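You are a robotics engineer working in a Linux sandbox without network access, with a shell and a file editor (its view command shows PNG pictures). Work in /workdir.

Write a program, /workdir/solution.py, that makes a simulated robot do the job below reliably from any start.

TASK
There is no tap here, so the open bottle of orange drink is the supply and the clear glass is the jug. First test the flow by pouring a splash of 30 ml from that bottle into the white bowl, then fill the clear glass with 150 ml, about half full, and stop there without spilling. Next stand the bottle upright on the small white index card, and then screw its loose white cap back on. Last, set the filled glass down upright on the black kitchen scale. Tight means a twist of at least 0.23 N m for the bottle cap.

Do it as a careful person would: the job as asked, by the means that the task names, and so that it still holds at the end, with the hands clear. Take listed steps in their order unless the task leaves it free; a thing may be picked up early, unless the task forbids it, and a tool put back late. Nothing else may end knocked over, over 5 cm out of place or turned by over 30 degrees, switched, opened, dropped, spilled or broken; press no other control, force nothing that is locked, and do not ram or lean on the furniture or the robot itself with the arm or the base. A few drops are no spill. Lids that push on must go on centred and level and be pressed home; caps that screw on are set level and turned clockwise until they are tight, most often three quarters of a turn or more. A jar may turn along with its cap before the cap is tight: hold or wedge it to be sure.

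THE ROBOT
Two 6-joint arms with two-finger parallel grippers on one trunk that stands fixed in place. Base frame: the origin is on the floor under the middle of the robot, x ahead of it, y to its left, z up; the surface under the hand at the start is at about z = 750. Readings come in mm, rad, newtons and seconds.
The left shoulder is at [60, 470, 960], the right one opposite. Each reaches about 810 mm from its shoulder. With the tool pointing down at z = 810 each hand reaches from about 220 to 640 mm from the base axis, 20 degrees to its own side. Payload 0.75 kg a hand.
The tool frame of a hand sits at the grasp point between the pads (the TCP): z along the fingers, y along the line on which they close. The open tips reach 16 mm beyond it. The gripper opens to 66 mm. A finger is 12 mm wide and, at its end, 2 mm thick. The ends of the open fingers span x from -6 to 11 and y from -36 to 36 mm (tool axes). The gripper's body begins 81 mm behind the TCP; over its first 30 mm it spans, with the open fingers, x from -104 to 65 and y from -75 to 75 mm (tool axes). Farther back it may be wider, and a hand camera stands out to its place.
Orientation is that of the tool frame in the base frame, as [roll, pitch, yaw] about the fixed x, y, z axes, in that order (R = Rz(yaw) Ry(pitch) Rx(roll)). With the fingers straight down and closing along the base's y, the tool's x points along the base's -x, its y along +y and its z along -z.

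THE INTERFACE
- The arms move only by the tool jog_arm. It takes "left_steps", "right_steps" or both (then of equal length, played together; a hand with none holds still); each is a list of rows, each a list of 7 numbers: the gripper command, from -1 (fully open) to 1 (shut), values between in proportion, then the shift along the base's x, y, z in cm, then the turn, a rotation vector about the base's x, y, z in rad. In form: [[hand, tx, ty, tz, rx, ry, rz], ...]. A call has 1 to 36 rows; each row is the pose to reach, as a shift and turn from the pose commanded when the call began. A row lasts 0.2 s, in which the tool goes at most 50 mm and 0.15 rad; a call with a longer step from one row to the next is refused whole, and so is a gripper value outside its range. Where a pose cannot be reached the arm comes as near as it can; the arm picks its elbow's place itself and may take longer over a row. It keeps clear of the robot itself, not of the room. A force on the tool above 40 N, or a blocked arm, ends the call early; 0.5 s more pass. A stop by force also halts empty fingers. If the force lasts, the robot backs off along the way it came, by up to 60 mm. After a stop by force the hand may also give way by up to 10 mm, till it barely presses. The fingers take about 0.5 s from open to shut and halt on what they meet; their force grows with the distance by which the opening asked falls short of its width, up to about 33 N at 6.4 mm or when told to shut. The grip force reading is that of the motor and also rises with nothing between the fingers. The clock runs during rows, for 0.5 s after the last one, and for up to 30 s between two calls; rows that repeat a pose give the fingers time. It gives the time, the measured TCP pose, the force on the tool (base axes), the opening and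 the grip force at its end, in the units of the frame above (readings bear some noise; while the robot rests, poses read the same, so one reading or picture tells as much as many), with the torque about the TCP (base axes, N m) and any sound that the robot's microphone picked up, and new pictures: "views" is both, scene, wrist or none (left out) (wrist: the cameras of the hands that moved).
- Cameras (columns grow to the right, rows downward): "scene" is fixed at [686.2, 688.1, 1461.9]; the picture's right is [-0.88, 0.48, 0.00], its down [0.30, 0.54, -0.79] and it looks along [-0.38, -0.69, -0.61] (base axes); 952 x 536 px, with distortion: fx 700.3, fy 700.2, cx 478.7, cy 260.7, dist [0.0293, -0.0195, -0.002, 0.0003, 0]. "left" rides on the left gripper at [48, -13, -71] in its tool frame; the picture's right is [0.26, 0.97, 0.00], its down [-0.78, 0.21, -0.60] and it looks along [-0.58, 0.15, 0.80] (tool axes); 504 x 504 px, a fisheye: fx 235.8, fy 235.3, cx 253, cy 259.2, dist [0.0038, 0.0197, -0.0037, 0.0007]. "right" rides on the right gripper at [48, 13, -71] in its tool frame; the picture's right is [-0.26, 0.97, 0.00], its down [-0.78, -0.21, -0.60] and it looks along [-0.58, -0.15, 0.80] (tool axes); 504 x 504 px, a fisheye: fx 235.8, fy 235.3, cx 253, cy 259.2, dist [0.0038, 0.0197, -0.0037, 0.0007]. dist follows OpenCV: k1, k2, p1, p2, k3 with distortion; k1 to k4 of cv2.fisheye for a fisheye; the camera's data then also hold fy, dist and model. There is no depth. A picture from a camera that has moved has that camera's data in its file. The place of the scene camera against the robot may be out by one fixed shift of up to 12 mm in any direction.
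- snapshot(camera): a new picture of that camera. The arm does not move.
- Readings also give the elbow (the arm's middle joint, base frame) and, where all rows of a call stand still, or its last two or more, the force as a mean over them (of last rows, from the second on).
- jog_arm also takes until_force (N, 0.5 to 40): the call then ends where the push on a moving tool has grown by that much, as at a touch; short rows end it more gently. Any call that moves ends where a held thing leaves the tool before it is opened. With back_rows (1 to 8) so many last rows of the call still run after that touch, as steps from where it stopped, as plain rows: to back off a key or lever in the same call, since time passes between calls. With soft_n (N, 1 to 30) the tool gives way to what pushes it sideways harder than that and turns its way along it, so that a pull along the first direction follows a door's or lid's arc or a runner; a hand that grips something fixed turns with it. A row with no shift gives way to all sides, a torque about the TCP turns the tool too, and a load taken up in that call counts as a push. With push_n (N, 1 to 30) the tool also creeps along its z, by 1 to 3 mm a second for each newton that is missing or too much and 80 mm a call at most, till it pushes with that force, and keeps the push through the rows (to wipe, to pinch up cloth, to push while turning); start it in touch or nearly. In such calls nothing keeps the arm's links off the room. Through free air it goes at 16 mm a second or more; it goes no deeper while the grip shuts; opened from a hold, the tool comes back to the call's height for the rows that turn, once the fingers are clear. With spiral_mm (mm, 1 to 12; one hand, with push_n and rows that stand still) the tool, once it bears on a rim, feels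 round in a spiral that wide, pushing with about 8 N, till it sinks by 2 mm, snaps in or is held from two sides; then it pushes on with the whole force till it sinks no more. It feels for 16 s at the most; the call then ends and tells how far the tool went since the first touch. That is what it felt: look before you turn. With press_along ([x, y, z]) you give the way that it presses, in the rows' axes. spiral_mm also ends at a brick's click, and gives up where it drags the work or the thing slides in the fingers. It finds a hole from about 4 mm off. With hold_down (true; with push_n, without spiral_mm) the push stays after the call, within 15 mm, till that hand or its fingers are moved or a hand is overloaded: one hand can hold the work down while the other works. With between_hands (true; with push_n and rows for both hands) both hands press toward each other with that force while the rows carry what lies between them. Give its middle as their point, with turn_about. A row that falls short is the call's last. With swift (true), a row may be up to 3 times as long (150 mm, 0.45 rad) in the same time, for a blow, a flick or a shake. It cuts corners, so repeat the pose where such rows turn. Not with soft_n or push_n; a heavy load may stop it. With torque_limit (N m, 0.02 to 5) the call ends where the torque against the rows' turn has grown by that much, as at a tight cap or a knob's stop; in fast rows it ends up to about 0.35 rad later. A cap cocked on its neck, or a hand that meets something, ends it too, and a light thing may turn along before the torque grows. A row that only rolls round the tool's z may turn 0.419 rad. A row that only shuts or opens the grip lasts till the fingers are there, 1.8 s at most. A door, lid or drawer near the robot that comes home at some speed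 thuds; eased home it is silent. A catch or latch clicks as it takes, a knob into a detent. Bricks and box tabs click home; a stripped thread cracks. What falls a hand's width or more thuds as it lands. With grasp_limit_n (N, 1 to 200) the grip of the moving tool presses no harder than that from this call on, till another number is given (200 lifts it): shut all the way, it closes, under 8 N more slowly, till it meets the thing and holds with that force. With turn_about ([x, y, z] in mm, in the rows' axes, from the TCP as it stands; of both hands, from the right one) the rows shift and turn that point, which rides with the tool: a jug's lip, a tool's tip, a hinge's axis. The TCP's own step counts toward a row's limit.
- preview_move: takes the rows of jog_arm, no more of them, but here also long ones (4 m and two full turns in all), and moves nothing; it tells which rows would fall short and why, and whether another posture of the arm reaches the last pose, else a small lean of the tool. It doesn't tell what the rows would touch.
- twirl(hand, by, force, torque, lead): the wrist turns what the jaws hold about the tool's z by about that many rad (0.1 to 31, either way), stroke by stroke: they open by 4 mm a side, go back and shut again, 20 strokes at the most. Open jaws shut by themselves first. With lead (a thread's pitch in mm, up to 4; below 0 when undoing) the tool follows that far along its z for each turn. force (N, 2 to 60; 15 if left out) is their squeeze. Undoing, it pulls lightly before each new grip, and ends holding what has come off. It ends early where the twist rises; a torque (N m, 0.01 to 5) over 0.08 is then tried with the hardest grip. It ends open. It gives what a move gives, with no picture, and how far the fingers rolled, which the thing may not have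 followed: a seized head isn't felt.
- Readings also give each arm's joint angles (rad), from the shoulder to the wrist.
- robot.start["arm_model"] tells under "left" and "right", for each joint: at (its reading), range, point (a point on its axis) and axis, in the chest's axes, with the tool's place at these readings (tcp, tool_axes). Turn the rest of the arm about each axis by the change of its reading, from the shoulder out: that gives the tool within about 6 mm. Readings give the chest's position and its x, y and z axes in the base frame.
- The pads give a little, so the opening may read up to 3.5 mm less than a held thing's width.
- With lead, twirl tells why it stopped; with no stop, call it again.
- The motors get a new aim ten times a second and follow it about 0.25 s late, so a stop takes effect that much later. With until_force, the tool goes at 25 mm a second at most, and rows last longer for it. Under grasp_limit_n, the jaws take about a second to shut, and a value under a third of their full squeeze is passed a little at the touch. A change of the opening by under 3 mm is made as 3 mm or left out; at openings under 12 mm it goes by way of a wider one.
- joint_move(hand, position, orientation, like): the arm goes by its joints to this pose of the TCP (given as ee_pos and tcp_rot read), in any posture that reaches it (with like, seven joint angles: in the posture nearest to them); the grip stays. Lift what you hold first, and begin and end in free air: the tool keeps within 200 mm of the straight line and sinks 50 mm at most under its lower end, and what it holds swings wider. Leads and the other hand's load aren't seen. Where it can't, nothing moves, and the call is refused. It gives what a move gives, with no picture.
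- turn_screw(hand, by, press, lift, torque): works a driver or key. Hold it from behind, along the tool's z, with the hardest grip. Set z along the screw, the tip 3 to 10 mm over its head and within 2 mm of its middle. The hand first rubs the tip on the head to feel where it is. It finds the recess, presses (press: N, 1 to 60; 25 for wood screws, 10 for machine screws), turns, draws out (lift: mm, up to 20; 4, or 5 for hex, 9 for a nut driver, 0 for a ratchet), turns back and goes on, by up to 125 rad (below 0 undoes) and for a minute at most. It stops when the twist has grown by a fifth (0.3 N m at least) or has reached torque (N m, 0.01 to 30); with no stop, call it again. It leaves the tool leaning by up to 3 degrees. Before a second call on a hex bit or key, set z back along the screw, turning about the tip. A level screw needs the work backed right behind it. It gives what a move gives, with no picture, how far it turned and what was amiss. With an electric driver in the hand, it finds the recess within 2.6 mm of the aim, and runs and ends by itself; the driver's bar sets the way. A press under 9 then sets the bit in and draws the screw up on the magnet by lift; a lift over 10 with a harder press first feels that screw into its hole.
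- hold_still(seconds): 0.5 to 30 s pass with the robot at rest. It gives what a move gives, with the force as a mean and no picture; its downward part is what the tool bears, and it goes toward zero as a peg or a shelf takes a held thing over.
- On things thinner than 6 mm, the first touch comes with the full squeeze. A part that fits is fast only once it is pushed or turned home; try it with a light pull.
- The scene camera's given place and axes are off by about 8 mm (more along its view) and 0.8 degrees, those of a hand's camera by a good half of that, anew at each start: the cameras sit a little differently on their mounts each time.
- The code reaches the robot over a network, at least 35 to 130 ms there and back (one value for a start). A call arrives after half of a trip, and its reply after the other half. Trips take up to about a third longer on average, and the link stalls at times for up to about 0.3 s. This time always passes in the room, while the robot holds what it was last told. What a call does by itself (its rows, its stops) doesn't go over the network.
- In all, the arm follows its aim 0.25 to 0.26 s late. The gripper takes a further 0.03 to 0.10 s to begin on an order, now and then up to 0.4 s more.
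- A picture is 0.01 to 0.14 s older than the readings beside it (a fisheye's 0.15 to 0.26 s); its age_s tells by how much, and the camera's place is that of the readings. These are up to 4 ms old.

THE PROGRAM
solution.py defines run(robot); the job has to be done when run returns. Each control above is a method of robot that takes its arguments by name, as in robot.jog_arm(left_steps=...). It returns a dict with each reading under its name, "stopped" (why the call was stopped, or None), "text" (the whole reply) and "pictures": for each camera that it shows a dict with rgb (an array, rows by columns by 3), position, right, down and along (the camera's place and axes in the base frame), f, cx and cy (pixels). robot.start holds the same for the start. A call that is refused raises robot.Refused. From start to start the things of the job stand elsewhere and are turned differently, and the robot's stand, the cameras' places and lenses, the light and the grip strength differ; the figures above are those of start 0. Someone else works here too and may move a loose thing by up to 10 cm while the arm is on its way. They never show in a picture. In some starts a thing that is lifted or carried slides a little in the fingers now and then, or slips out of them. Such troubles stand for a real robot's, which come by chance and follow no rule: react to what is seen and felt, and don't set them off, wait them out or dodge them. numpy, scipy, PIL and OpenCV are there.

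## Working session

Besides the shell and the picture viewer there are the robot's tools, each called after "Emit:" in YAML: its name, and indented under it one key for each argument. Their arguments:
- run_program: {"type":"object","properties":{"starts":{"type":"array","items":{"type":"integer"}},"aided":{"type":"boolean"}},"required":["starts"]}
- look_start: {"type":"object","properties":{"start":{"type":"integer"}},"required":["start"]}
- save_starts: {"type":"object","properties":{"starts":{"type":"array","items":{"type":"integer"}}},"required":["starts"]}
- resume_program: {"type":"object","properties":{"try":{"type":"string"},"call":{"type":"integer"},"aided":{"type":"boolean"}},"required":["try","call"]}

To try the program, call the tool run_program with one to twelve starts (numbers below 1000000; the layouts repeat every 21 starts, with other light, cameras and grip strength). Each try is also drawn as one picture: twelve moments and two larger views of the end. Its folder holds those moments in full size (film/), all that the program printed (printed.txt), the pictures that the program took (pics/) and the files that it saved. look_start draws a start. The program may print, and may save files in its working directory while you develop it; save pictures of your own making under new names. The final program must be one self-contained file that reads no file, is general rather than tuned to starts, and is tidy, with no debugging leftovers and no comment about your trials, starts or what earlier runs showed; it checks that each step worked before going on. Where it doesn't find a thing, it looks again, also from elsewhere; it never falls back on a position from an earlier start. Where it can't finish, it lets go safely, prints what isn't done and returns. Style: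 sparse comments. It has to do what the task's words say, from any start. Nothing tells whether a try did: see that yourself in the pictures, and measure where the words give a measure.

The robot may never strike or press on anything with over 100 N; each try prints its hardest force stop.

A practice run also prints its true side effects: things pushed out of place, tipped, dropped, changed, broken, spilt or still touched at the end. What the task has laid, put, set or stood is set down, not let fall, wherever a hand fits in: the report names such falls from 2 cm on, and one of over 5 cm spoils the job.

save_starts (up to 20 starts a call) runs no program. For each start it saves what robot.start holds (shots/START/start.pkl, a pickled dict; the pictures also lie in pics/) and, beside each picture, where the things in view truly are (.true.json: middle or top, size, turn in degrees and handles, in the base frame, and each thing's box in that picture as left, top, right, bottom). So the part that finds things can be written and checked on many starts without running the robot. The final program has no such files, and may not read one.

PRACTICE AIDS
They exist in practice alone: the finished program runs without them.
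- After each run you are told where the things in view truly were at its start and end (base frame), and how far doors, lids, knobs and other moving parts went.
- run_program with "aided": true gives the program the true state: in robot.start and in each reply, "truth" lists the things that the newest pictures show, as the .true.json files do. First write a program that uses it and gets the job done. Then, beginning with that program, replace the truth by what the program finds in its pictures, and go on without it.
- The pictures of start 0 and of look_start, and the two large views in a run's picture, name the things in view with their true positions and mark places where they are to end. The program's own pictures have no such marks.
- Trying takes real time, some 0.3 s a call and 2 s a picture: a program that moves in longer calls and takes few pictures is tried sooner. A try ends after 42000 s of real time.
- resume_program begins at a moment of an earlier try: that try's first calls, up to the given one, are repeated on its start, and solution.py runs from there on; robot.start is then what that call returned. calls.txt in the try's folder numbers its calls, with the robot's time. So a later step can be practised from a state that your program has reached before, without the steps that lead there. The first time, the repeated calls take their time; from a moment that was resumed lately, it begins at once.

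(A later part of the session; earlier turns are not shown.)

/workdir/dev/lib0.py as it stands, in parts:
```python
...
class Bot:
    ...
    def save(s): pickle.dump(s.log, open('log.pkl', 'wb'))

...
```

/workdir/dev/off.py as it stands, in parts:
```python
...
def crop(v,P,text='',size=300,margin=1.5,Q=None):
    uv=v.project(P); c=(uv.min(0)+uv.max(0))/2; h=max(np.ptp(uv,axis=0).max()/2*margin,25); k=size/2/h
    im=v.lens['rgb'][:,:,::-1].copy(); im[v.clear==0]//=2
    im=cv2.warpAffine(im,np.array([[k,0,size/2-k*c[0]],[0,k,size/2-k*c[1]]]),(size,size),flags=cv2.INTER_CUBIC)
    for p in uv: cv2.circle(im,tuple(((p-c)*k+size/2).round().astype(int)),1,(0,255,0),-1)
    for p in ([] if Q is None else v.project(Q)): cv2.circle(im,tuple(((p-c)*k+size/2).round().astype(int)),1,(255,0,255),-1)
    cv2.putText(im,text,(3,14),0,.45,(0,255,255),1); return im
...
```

View /workdir/view/w2.png

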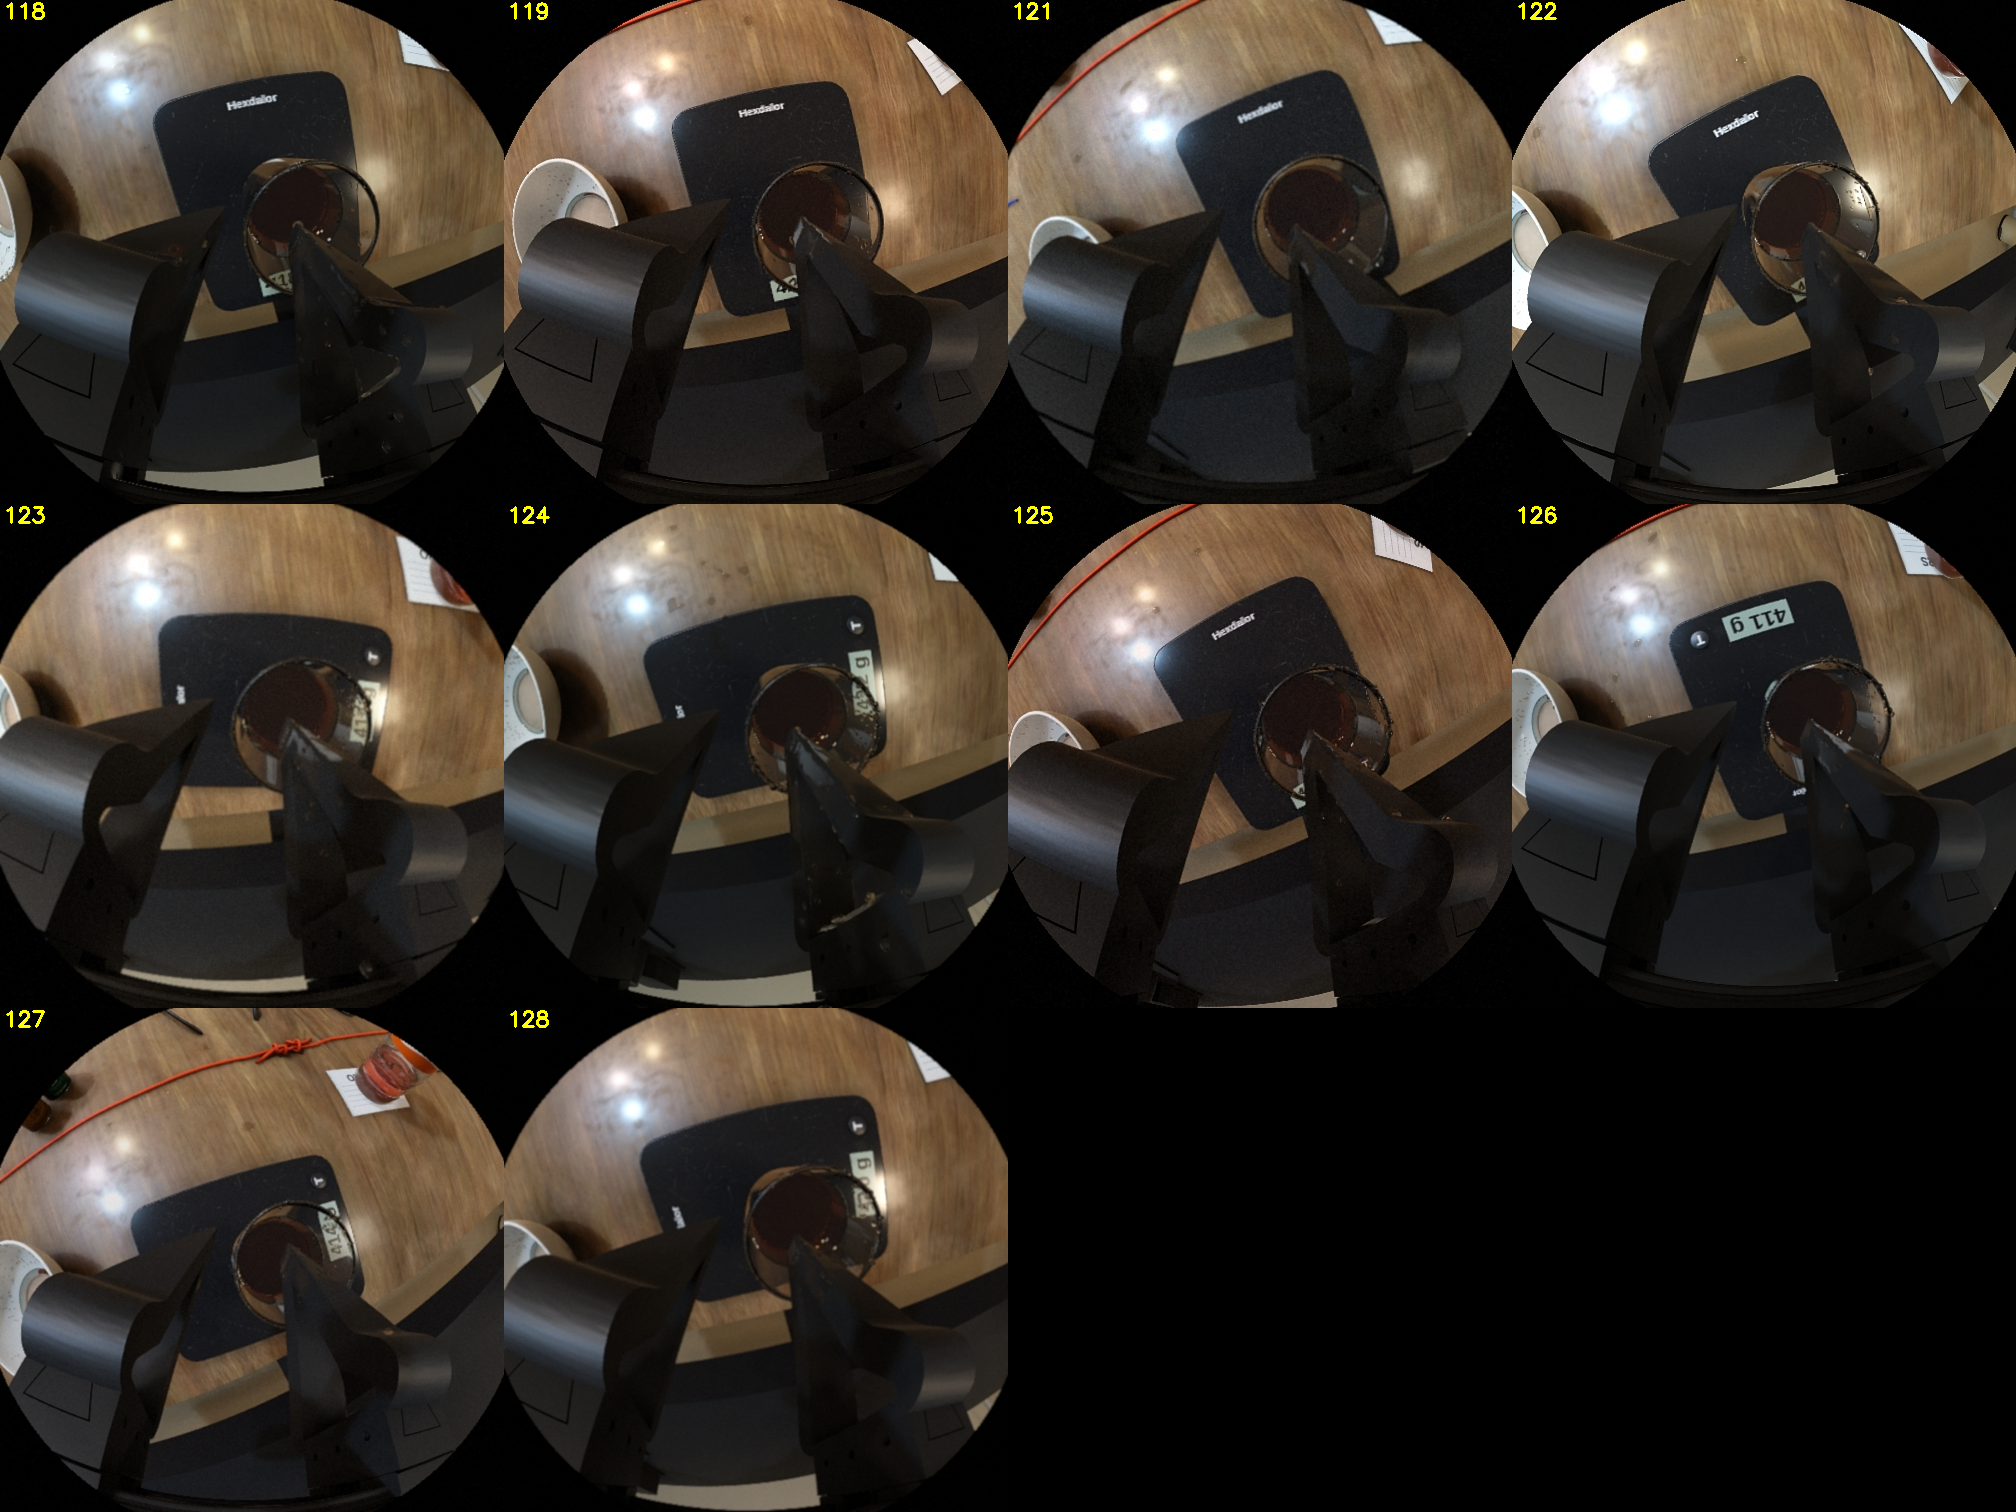

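```bash
cd /workdir; cmp solution.py old/sol35.py && echo same; wc solution.py; ls runs | tail -15; ls dev src
```

```text
same
 1648  9472 79033 solution.py
033_start64
033_start8
034_start109
035_start117
035_start118
035_start119
035_start120
035_start121
035_start122
035_start123
035_start124
035_start125
035_start126
035_start127
035_start128
dev:
build.py
cam.py
crop.py
e1.py
e10.py
e11.py
e12.py
e13.py
e14.py
e15.py
e2.py
e20.py
e21.py
e3.py
e4.py
e5.py
e6.py
e7.py
e8.py
e9.py
ed.py
f1.py
f10.py
f11.py
f12.py
f13.py
f2.py
f3.py
f4.py
f5.py
f6.py
f7.py
f8.py
f9.py
fake.py
fakepour.py
fitk.py
g0.py
harness.py
lay.py
lay.txt
lib0.py
log.py
med_left.npy
med_right.npy
mont.py
off.py
plot.py
sheet.py
short.py
sub.py
t1.py
t10.py
t11.py
t12.py
t13.py
t14.py
t15.py
t16.py
t17.py
t18.py
t19.py
t2.py
t20.py
t21.py
t22.py
t23.py
t24.py
t25.py
t26.py
t27.py
t28.py
t29.py
t3.py
t30.py
t31.py
t32.py
t33.py
t34.py
t35.py
t36.py
t37.py
t38.py
t39.py
t4.py
t40.py
t41.py
t42.py
t43.py
t44.py
t45.py
t46.py
t47.py
t48.py
t49.py
t5.py
t50.py
t51.py
t52.py
t53.py
t54.py
t55.py
t56.py
t57.py
t58.py
t59.py
t6.py
t60.py
t61.py
t62.py
t63.py
t64.py
t65.py
t66.py
t67.py
t68.py
t69.py
t7.py
t70.py
t71.py
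t72.py
t73.py
t74.py
t75.py
t76.py
t77.py
t78.py
t79.py
t8.py
t80.py
t81.py
t82.py
t83.py
t84.py
t85.py
t86.py
t87.py
t88.py
t9.py
t90.py
t91.py
t92.py
t93.py
t94.py
t95.py
t96.py
tab.py
trace.py
trace2.py
u0.py
wb.py

src:
a_arm.py
b_vision.py
c_pour.py
d_job.py
```

View /workdir/view/ends.png

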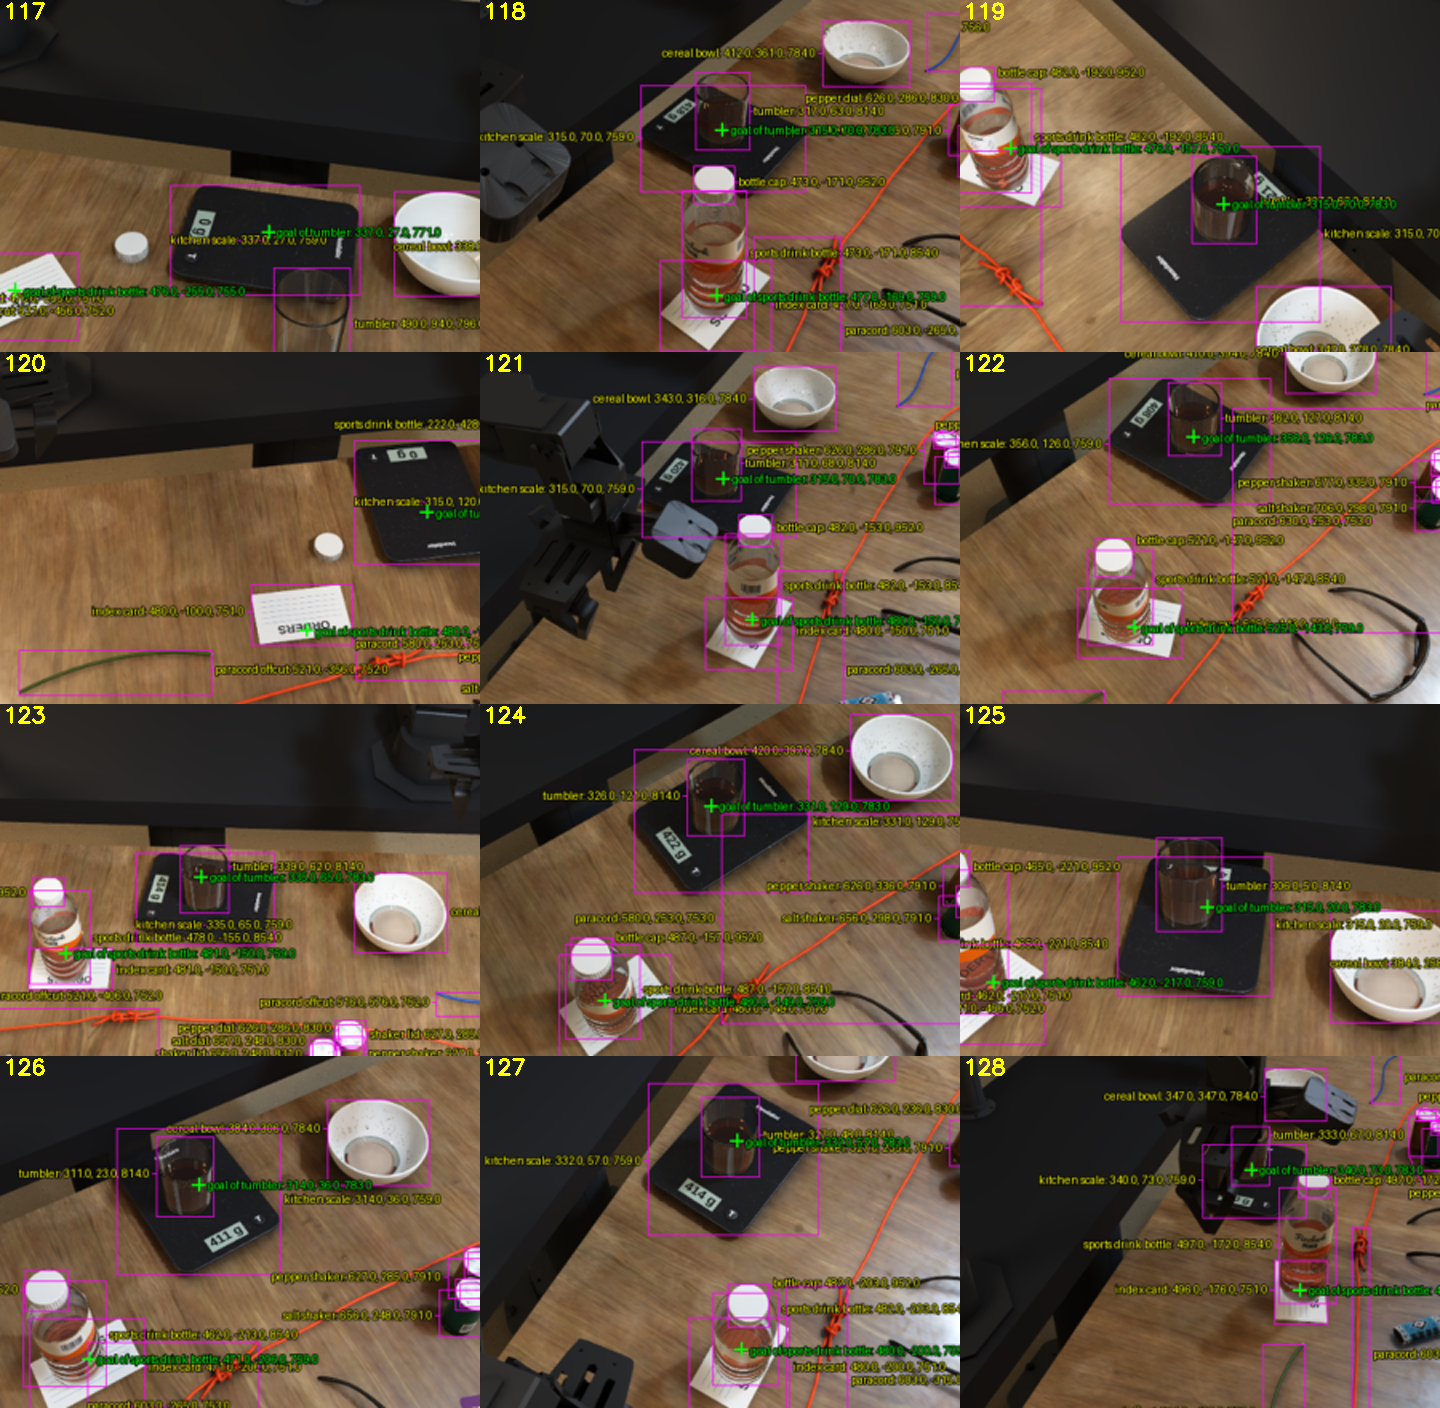

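```bash
cd /workdir; for s in 117 120; do echo "== $s"; cat runs/035_start$s/printed.txt | tail -30; ls runs/035_start$s runs/035_start$s/pics | head -80; cat runs/035_start$s/calls.txt | cut -c1-220 | head -70; done
```

```text
== 117
Looking for the bottle, as the left hand lost what it held.
Stopped, as the bottle was not found. Not done: pour 30 ml into the bowl and 150 ml into the glass; stand the bottle on the card; screw the cap on; set the glass on the scale
runs/035_start117:
calls.txt
film
film.png
pics
printed.txt
solution.py

runs/035_start117/pics:
000_left.json
000_left.png
000_right.json
000_right.png
000_scene.json
000_scene.png
006_left.json
006_left.png
010_left.json
010_left.png
012_left.json
012_left.png
015_left.json
015_left.png
017_left.json
017_left.png
020_left.json
020_left.png
027_left.json
027_left.png
028_left.json
028_left.png
040_right.json
040_right.png
044_left.json
044_left.png
046_right.json
046_right.png
049_left.json
049_left.png
051_left.json
051_left.png
054_left.json
054_left.png
1 0.8 s joint_move
2 3.6 s jog_arm
3 4.4 s joint_move
4 8.1 s jog_arm
5 8.2 s snapshot
6 18.3 s jog_arm
7 19.8 s jog_arm
8 19.9 s snapshot
9 22.2 s jog_arm
10 22.2 s snapshot
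11 23.8 s jog_arm
12 23.9 s snapshot
13 25.8 s jog_arm
14 25.8 s snapshot
15 28.9 s jog_arm
16 29.0 s snapshot
17 30.9 s jog_arm
18 32.5 s jog_arm
19 34.3 s jog_arm
20 35.6 s jog_arm
21 36.6 s jog_arm
22 36.7 s snapshot
23 36.8 s snapshot
24 41.0 s jog_arm
25 45.7 s jog_arm
26 46.4 s joint_move
27 47.4 s jog_arm
28 49.2 s jog_arm
29 49.9 s joint_move
30 51.3 s jog_arm
31 54.1 s jog_arm
32 54.1 s snapshot
33 57.2 s jog_arm
34 64.9 s jog_arm
35 65.0 s snapshot
36 69.3 s jog_arm
37 69.4 s snapshot
38 73.1 s jog_arm
39 73.2 s snapshot
40 77.1 s jog_arm
41 77.2 s snapshot
42 81.4 s jog_arm
43 81.5 s snapshot
44 86.4 s jog_arm
45 87.7 s jog_arm
46 88.7 s jog_arm
47 90.0 s jog_arm
48 91.8 s jog_arm
== 120
Looking for the bottle, as the left hand lost what it held.
Looking for the bottle, as the left hand lost what it held.
Stopped, as the bottle was not found. Not done: pour 30 ml into the bowl and 150 ml into the glass; stand the bottle on the card; screw the cap on; set the glass on the scale
runs/035_start120:
calls.txt
film
film.png
pics
printed.txt
solution.py

runs/035_start120/pics:
000_left.json
000_left.png
000_right.json
000_right.png
000_scene.json
000_scene.png
006_left.json
006_left.png
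010_left.json
010_left.png
012_left.json
012_left.png
015_left.json
015_left.png
019_left.json
019_left.png
029_left.json
029_left.png
031_left.json
031_left.png
034_left.json
034_left.png
036_left.json
036_left.png
038_left.json
038_left.png
042_left.json
042_left.png
043_left.json
043_left.png
057_left.json
057_left.png
060_right.json
060_right.png
062_left.json
062_left.png
065_right.json
065_right.png
067_left.json
067_left.png
070_left.json
070_left.png
076_left.json
076_left.png
081_left.json
081_left.png
085_left.json
085_left.png
087_left.json
087_left.png
090_left.json
090_left.png
092_left.json
092_left.png
1 0.8 s joint_move
2 2.9 s jog_arm
3 3.7 s joint_move
4 7.4 s jog_arm
5 7.5 s snapshot
6 17.5 s jog_arm
7 19.0 s jog_arm
8 19.0 s snapshot
9 21.6 s jog_arm
10 21.6 s snapshot
11 23.2 s jog_arm
12 23.3 s snapshot
13 24.6 s jog_arm
14 25.5 s jog_arm
15 27.1 s jog_arm
16 27.1 s snapshot
17 29.8 s jog_arm
18 31.6 s jog_arm
19 32.3 s joint_move
20 33.5 s jog_arm
21 34.6 s jog_arm
22 36.2 s jog_arm
23 37.7 s jog_arm
24 37.8 s snapshot
25 40.2 s jog_arm
26 40.3 s snapshot
27 41.8 s jog_arm
28 41.9 s snapshot
29 43.8 s jog_arm
30 43.8 s snapshot
31 46.3 s jog_arm
32 46.4 s snapshot
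33 48.1 s jog_arm
34 49.6 s jog_arm
35 49.7 s snapshot
36 49.9 s snapshot
37 54.6 s jog_arm
38 60.0 s jog_arm
39 60.7 s joint_move
40 61.7 s jog_arm
41 63.4 s jog_arm
42 64.2 s joint_move
43 65.6 s jog_arm
44 67.0 s jog_arm
45 74.5 s jog_arm
46 74.6 s snapshot
47 79.8 s jog_arm
48 79.9 s snapshot
49 83.5 s jog_arm
50 83.5 s snapshot
51 88.1 s jog_arm
52 88.2 s snapshot
53 92.4 s jog_arm
54 92.4 s snapshot
55 97.0 s jog_arm
56 97.0 s snapshot
57 103.3 s jog_arm
58 110.1 s jog_arm
59 111.6 s jog_arm
60 111.7 s snapshot
61 114.2 s jog_arm
62 115.6 s jog_arm
63 116.9 s jog_arm
64 117.0 s snapshot
65 119.1 s jog_arm
66 125.6 s jog_arm
67 125.7 s snapshot
68 129.4 s jog_arm
69 129.4 s snapshot
70 133.0 s jog_arm
```

```bash
cd /workdir; python3 - <<'E'
from PIL import Image
im=Image.open('view/ends.png')
pts={118:(682,108),119:(1280,186),121:(672,478),122:(1146,412),123:(158,890),124:(674,845),126:(226,1238),127:(700,1192),128:(1240,1200)}
W=Image.new('RGB',(3*420,3*420))
for i,(k,(x,y)) in enumerate(pts.items()):
    c=im.crop((x-35,y-35,x+35,y+35)).resize((420,420),Image.BICUBIC)
    W.paste(c,((i%3)*420,(i//3)*420))
W.save('view/disp.png')
E
```

```text
(no output)
```

View /workdir/view/disp.png

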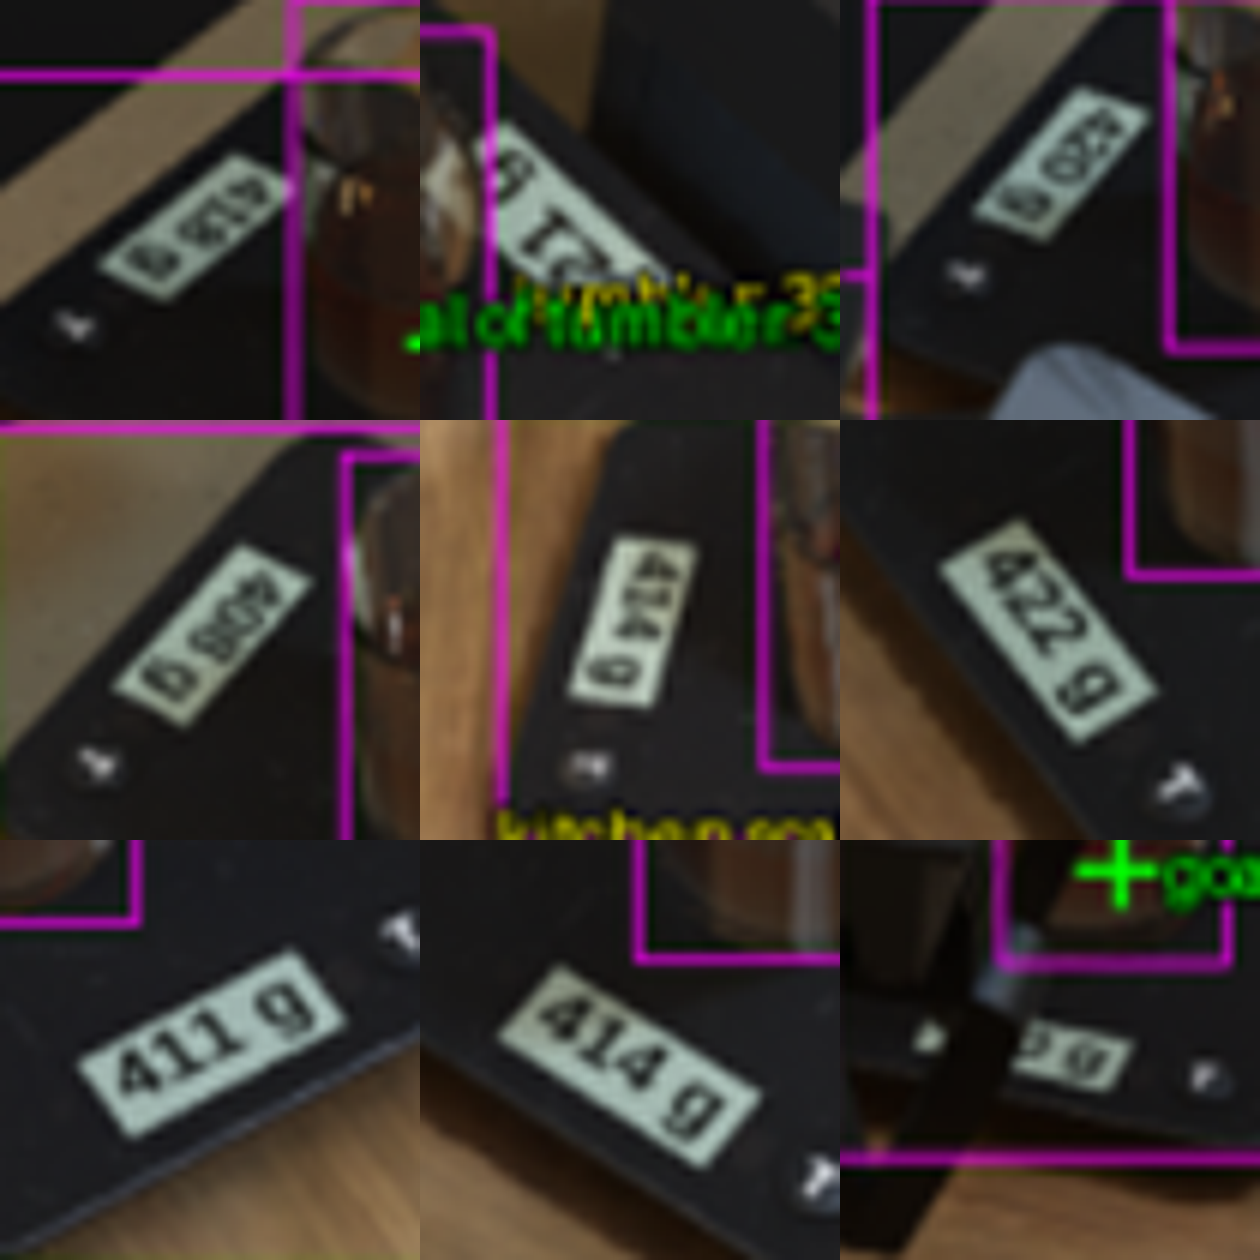

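```bash
cd /workdir; cat src/c_pour.py
```

```text
class Spout:
    """The mouth of the bottle in the left hand, over a vessel. The bottle tilts to the hand's right, about the fingers' length.

    Offsets are (ahead, left, up) from over the vessel's middle.
    """

    READY, LAST = 1.15, 1.75
    BESIDE = (-25, 25, 0)
    LOOKOUTS = (-45, 60, 10), (-20, 60, 10), BESIDE, (-45, 130, 40), (25, 60, 40), (-45, -10, 40), (-105, 60, 40), (40, 120, 40)
    LAG, GLANCE = 0.9, 0.17

    def __init__(self, hold, shape, place):
        self.hold, self.arm, self.shape = hold, hold.arm, shape
        self.place, self.up, self.yaw = place, UP, 0.0
        self.over = (-12, 14, -12) if shape is BOWL else (22, 10, 0)
        self.face()

    @property
    def tilt(self):
        return float(np.arccos(self.arm.R @ self.hold.axis @ self.up))

    def pose(self, tilt, offset):
        """The hand's pose, high enough for the bottle's foot to clear everything."""
        hold, level = self.hold, tool(self.yaw, 0.06, np.pi)
        R = tilt_to(self.up) @ rot(heading(self.yaw) * tilt) @ tilt_to(level @ hold.axis).T @ level
        rise = max(92 + 232 * np.cos(tilt) + 35.5 * np.sin(tilt), 150)
        mouth = self.place + rot_z(self.yaw) @ offset + (rise - self.shape.height) * UP
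        return mouth - R @ (hold.point + 17 * hold.axis), R

    def room(self, offset):
        """How much room the bottle's foot, the hand's body and the wrist have to the robot's stand and in the arm's reach."""
        p, R = self.pose(self.READY, offset)
        foot, body = p + R @ (self.hold.point - 187 * self.hold.axis), p + R @ [-104, 0, -96]
        reach = self.arm.reach(p, R)
        return min(foot[0] - 225, span(body, self.arm.shoulder) - 135, reach - 165, Arm.EASY_REACH - reach)

    def face(self):
        def room(yaw):
            self.yaw = yaw
            return min(self.room(self.BESIDE), self.room(self.over), 30)

        self.yaw = max(self.arm.bearing(self.place) + np.arange(0.4, 1.3, 0.05), key=room)

    def checked(self, stopped):
        if stopped:
            raise Trouble(f'the left arm was stopped: {stopped}')

    def sweep(self, tilt, offset, step=0.06):
        start = self.tilt
        path = [start + (tilt - start) * u for u in ease(int(abs(tilt - start) / step) + 1)]
        self.checked(self.arm.follow([self.arm.inverse(*self.pose(angle, offset)) for angle in path]))

    def roll(self, *angles):
        """Tilt by the last joint alone, a row for each angle."""
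        self.checked(self.arm.send([self.arm.aim + [0, 0, 0, 0, 0, self.arm.side * angle] for angle in angles]))

    def check_grip(self, view):
        """The tilted bottle's weight can lever its neck round between the pads."""
        hold, R = self.hold, self.arm.R
        seen = view.held(BOTTLE, hold.place, R @ hold.axis, 0.08)
        if seen.score > 0.5 and (seen.up @ R[:, 1] < -0.14 or (seen.place - self.arm.p) @ R[:, 0] < -12.5):
            raise Slid('the bottle has turned in the fingers')

    def locate(self, radius):
        """Much of the vessel is hidden, so a poor fit counts only where the vessel is expected."""
        view = self.hold.eye.look()
        self.check_grip(view)
        seen = self.hold.hidden(view, *BOTTLE_RINGS).find(self.shape, self.place, radius)
        if not seen or seen.score < (0.44 if span(seen.level, self.place) < 35 else 0.55):
            return False
        self.place, self.up = seen.level, seen.up
        return True

    def lookouts(self):
        return [offset for offset in self.LOOKOUTS if offset is self.BESIDE or self.room(offset) > 0]

    def hover(self):
        """Come to the side of the vessel with the bottle upright, which is easiest on the grip."""
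        self.arm.line(*self.pose(0, self.lookouts()[0]), step=22, turn=0.06, within=8)

    def search(self, count=None):
        """Tilt the bottle out of the camera's way and look for the vessel, from so many places at most."""
        if self.tilt < 0.5:
            self.hover()
            self.sweep(self.READY, self.lookouts()[0])
        for offset in self.lookouts()[:count]:
            self.arm.line(*self.pose(self.READY, offset), step=16, within=8)
            if self.locate(130):
                self.face()
                return True
        return False

    def aim(self):
        """Bring the mouth over the vessel; gives whether the vessel is still there."""
        for _ in range(4):
            self.arm.line(*self.pose(self.READY, self.BESIDE), step=14, turn=0.03, within=3)
            if not self.locate(25):
                return False
            if span(self.pose(self.READY, self.BESIDE)[0], self.arm.p) < 6:
                break
        self.arm.line(*self.pose(self.READY, self.over), step=10, turn=0.03, within=2.5)
        return True

    def pour(self, gauge):
        """Pour until the gauge shows its target. Gives what it shows."""
        self.sweep(gauge.START, self.over, 0.035)
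        amount = gauge()
        for attempt in range(4):
            if amount > gauge.TARGET - gauge.SLACK or self.tilt > self.LAST - 0.15:
                break
            if attempt:
                self.roll(0.05, 0.085, 0.1)
            self.run_to(gauge)
            self.roll(-0.06, -0.095, -0.11, -0.11, -0.11, -0.11)
            amount = (gauge() + gauge()) / 2
        return amount

    def run_to(self, gauge):
        """Tilt on while the flow is too weak, and end when what is under way will make up the target."""
        history, clock, glances = [], self.arm.bot.state['t'], 0
        for _ in range(400):
            clock, glances = clock + self.GLANCE, glances + 1
            history.append((clock, gauge()))
            recent = np.array([entry for entry in history if entry[0] > clock - gauge.MEMORY])
            if len(recent) < 2:
                continue
            flow, amount = np.polyfit(recent[:, 0] - clock, recent[:, 1], 1)
            missing = gauge.TARGET - amount
            if missing < np.clip(flow, 0, 20) * self.LAG or self.tilt > self.LAST:
                return
            if glances >= 2 and flow < np.clip(missing / 4, 2.5, gauge.FLOW):
                self.roll(gauge.STEP if missing > 60 else 0.011)
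                clock, glances = self.arm.bot.state['t'], 0

    def straighten(self):
        """Turn the bottle upright again, even if it slides meanwhile."""
        if self.arm.opening > 25 and self.tilt > 0.3:
            width, self.arm.held_width = self.arm.held_width, 25.0
            mouth = self.hold.place + 17 * self.arm.R @ self.hold.axis
            self.sweep(0, rot_z(-self.yaw) @ at(mouth - self.place, self.over[2]))
            self.arm.held_width = width


class BowlGauge:
    """The deeper the pool in the white bowl, the less blue comes back from its floor. Gives ml."""

    TARGET, SLACK, FLOW = 30, 6, 2.5
    START, STEP, MEMORY = 1.345, 0.011, 1.25
    FLOOR = np.vstack([circle(radius, -60, 3 * radius, None, 0).points for radius in range(3, 32, 2)])
    WALL = np.vstack([circle(radius, z, 120, None, 0).points for radius, z in ((68, -12), (65, -21), (62, -29))])

    def __init__(self):
        self.spout, self.dry = None, None

    def ready(self, spout):
        self.spout = spout
        return spout.locate(25)

    def colours(self, view, points):
        pixels = view.standing(self.spout.place, self.spout.up, points)
        pixels = pixels[view.sample(view.clear, pixels) > 0]
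        red, blue = (view.sample(view.rgb[..., channel], pixels) + 2 for channel in (0, 2))
        if len(red) < 40:
            raise Trouble('the inside of the bowl cannot be seen')
        return red, np.log(red / blue)

    def __call__(self):
        hold = self.spout.hold
        view = hold.hidden(hold.eye.look(), *BOTTLE_RINGS)
        (wall_red, wall), (floor_red, floor) = self.colours(view, self.WALL), self.colours(view, self.FLOOR)
        lit = 0.45 * min(np.percentile(wall_red, 80), floor_red.max())
        tint = floor[floor_red > lit].mean() - np.median(wall[wall_red > lit])
        self.dry = tint if self.dry is None else min(self.dry, tint)
        return 61 * (tint - self.dry)


class GlassGauge:
    """The right camera looks at the glass from the side, to see the drink's height between floor and rim. Gives ml."""

    TARGET, SLACK, FLOW = 150, 8, 20
    START, STEP, MEMORY = 1.385, 0.023, 2.4
    DEPTHS = np.arange(12, 72, 0.25)
    WALL = np.array([[-36 * heading(angle) - UP * depth for angle in np.linspace(-0.8, 0.8, 17)] for depth in DEPTHS])
    SHIFTS = np.stack(np.meshgrid(np.arange(-21, 22, 3), np.arange(-24, 25, 4), np.arange(-25, 16)), -1).reshape(-1, 3)
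    LEAST = 40

    def __init__(self, eye):
        self.eye, self.wet = eye, False
        self.up = self.expected = self.facing = self.seen = None

    def face(self, place, up):
        view = self.eye.look()
        self.up, self.expected = up, view.tcp + tilt_to(up) @ (place - view.tcp)
        self.facing = rot_z(np.arctan2(*(self.expected - view.centre)[1::-1]))
        self.seen = self.fit(view)

    def fit_as(self, shape, view):
        frame, match = tilt_to(self.up) @ self.facing, 1.0
        places = self.expected + self.SHIFTS @ frame.T
        for edge in shape.outline(0):
            pixels, inward = view.trace(places[:, None] + edge.points[::2] @ frame.T, edge.tangents[::2] @ frame.T)
            match = match * (np.clip(view.across(edge, pixels, inward, 2.2), 0, 1).mean(1) + 0.1)
        return view.held(shape, places[np.argmax(match)], self.up, 0.02)

    def fit(self, view):
        return max((self.fit_as(shape, view) for shape in (DRY_GLASS, WET_GLASS)[:1 + self.wet]), key=lambda seen: seen.score)

    def ready(self, _):
        before, self.seen = self.seen, self.fit(self.eye.look())
        return self.seen.score > 0.6 * before.score and span(self.seen.place, before.place) < 30

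    def __call__(self):
        view = self.eye.look()
        pixels = view.project(self.seen.place + self.WALL @ (tilt_to(self.seen.up) @ self.facing).T)
        red, green = (view.sample(view.rgb[..., channel], pixels) + 4 for channel in (0, 1))
        redness = np.median((red - green) / (red + green), 1)
        clear, full = np.median(redness[:60]), redness.max()
        if full - clear < 0.22:
            return self.LEAST
        self.wet = True
        return max(3.85 * (79 - self.DEPTHS[np.argmax(redness > (clear + full) / 2)]), self.LEAST)
```

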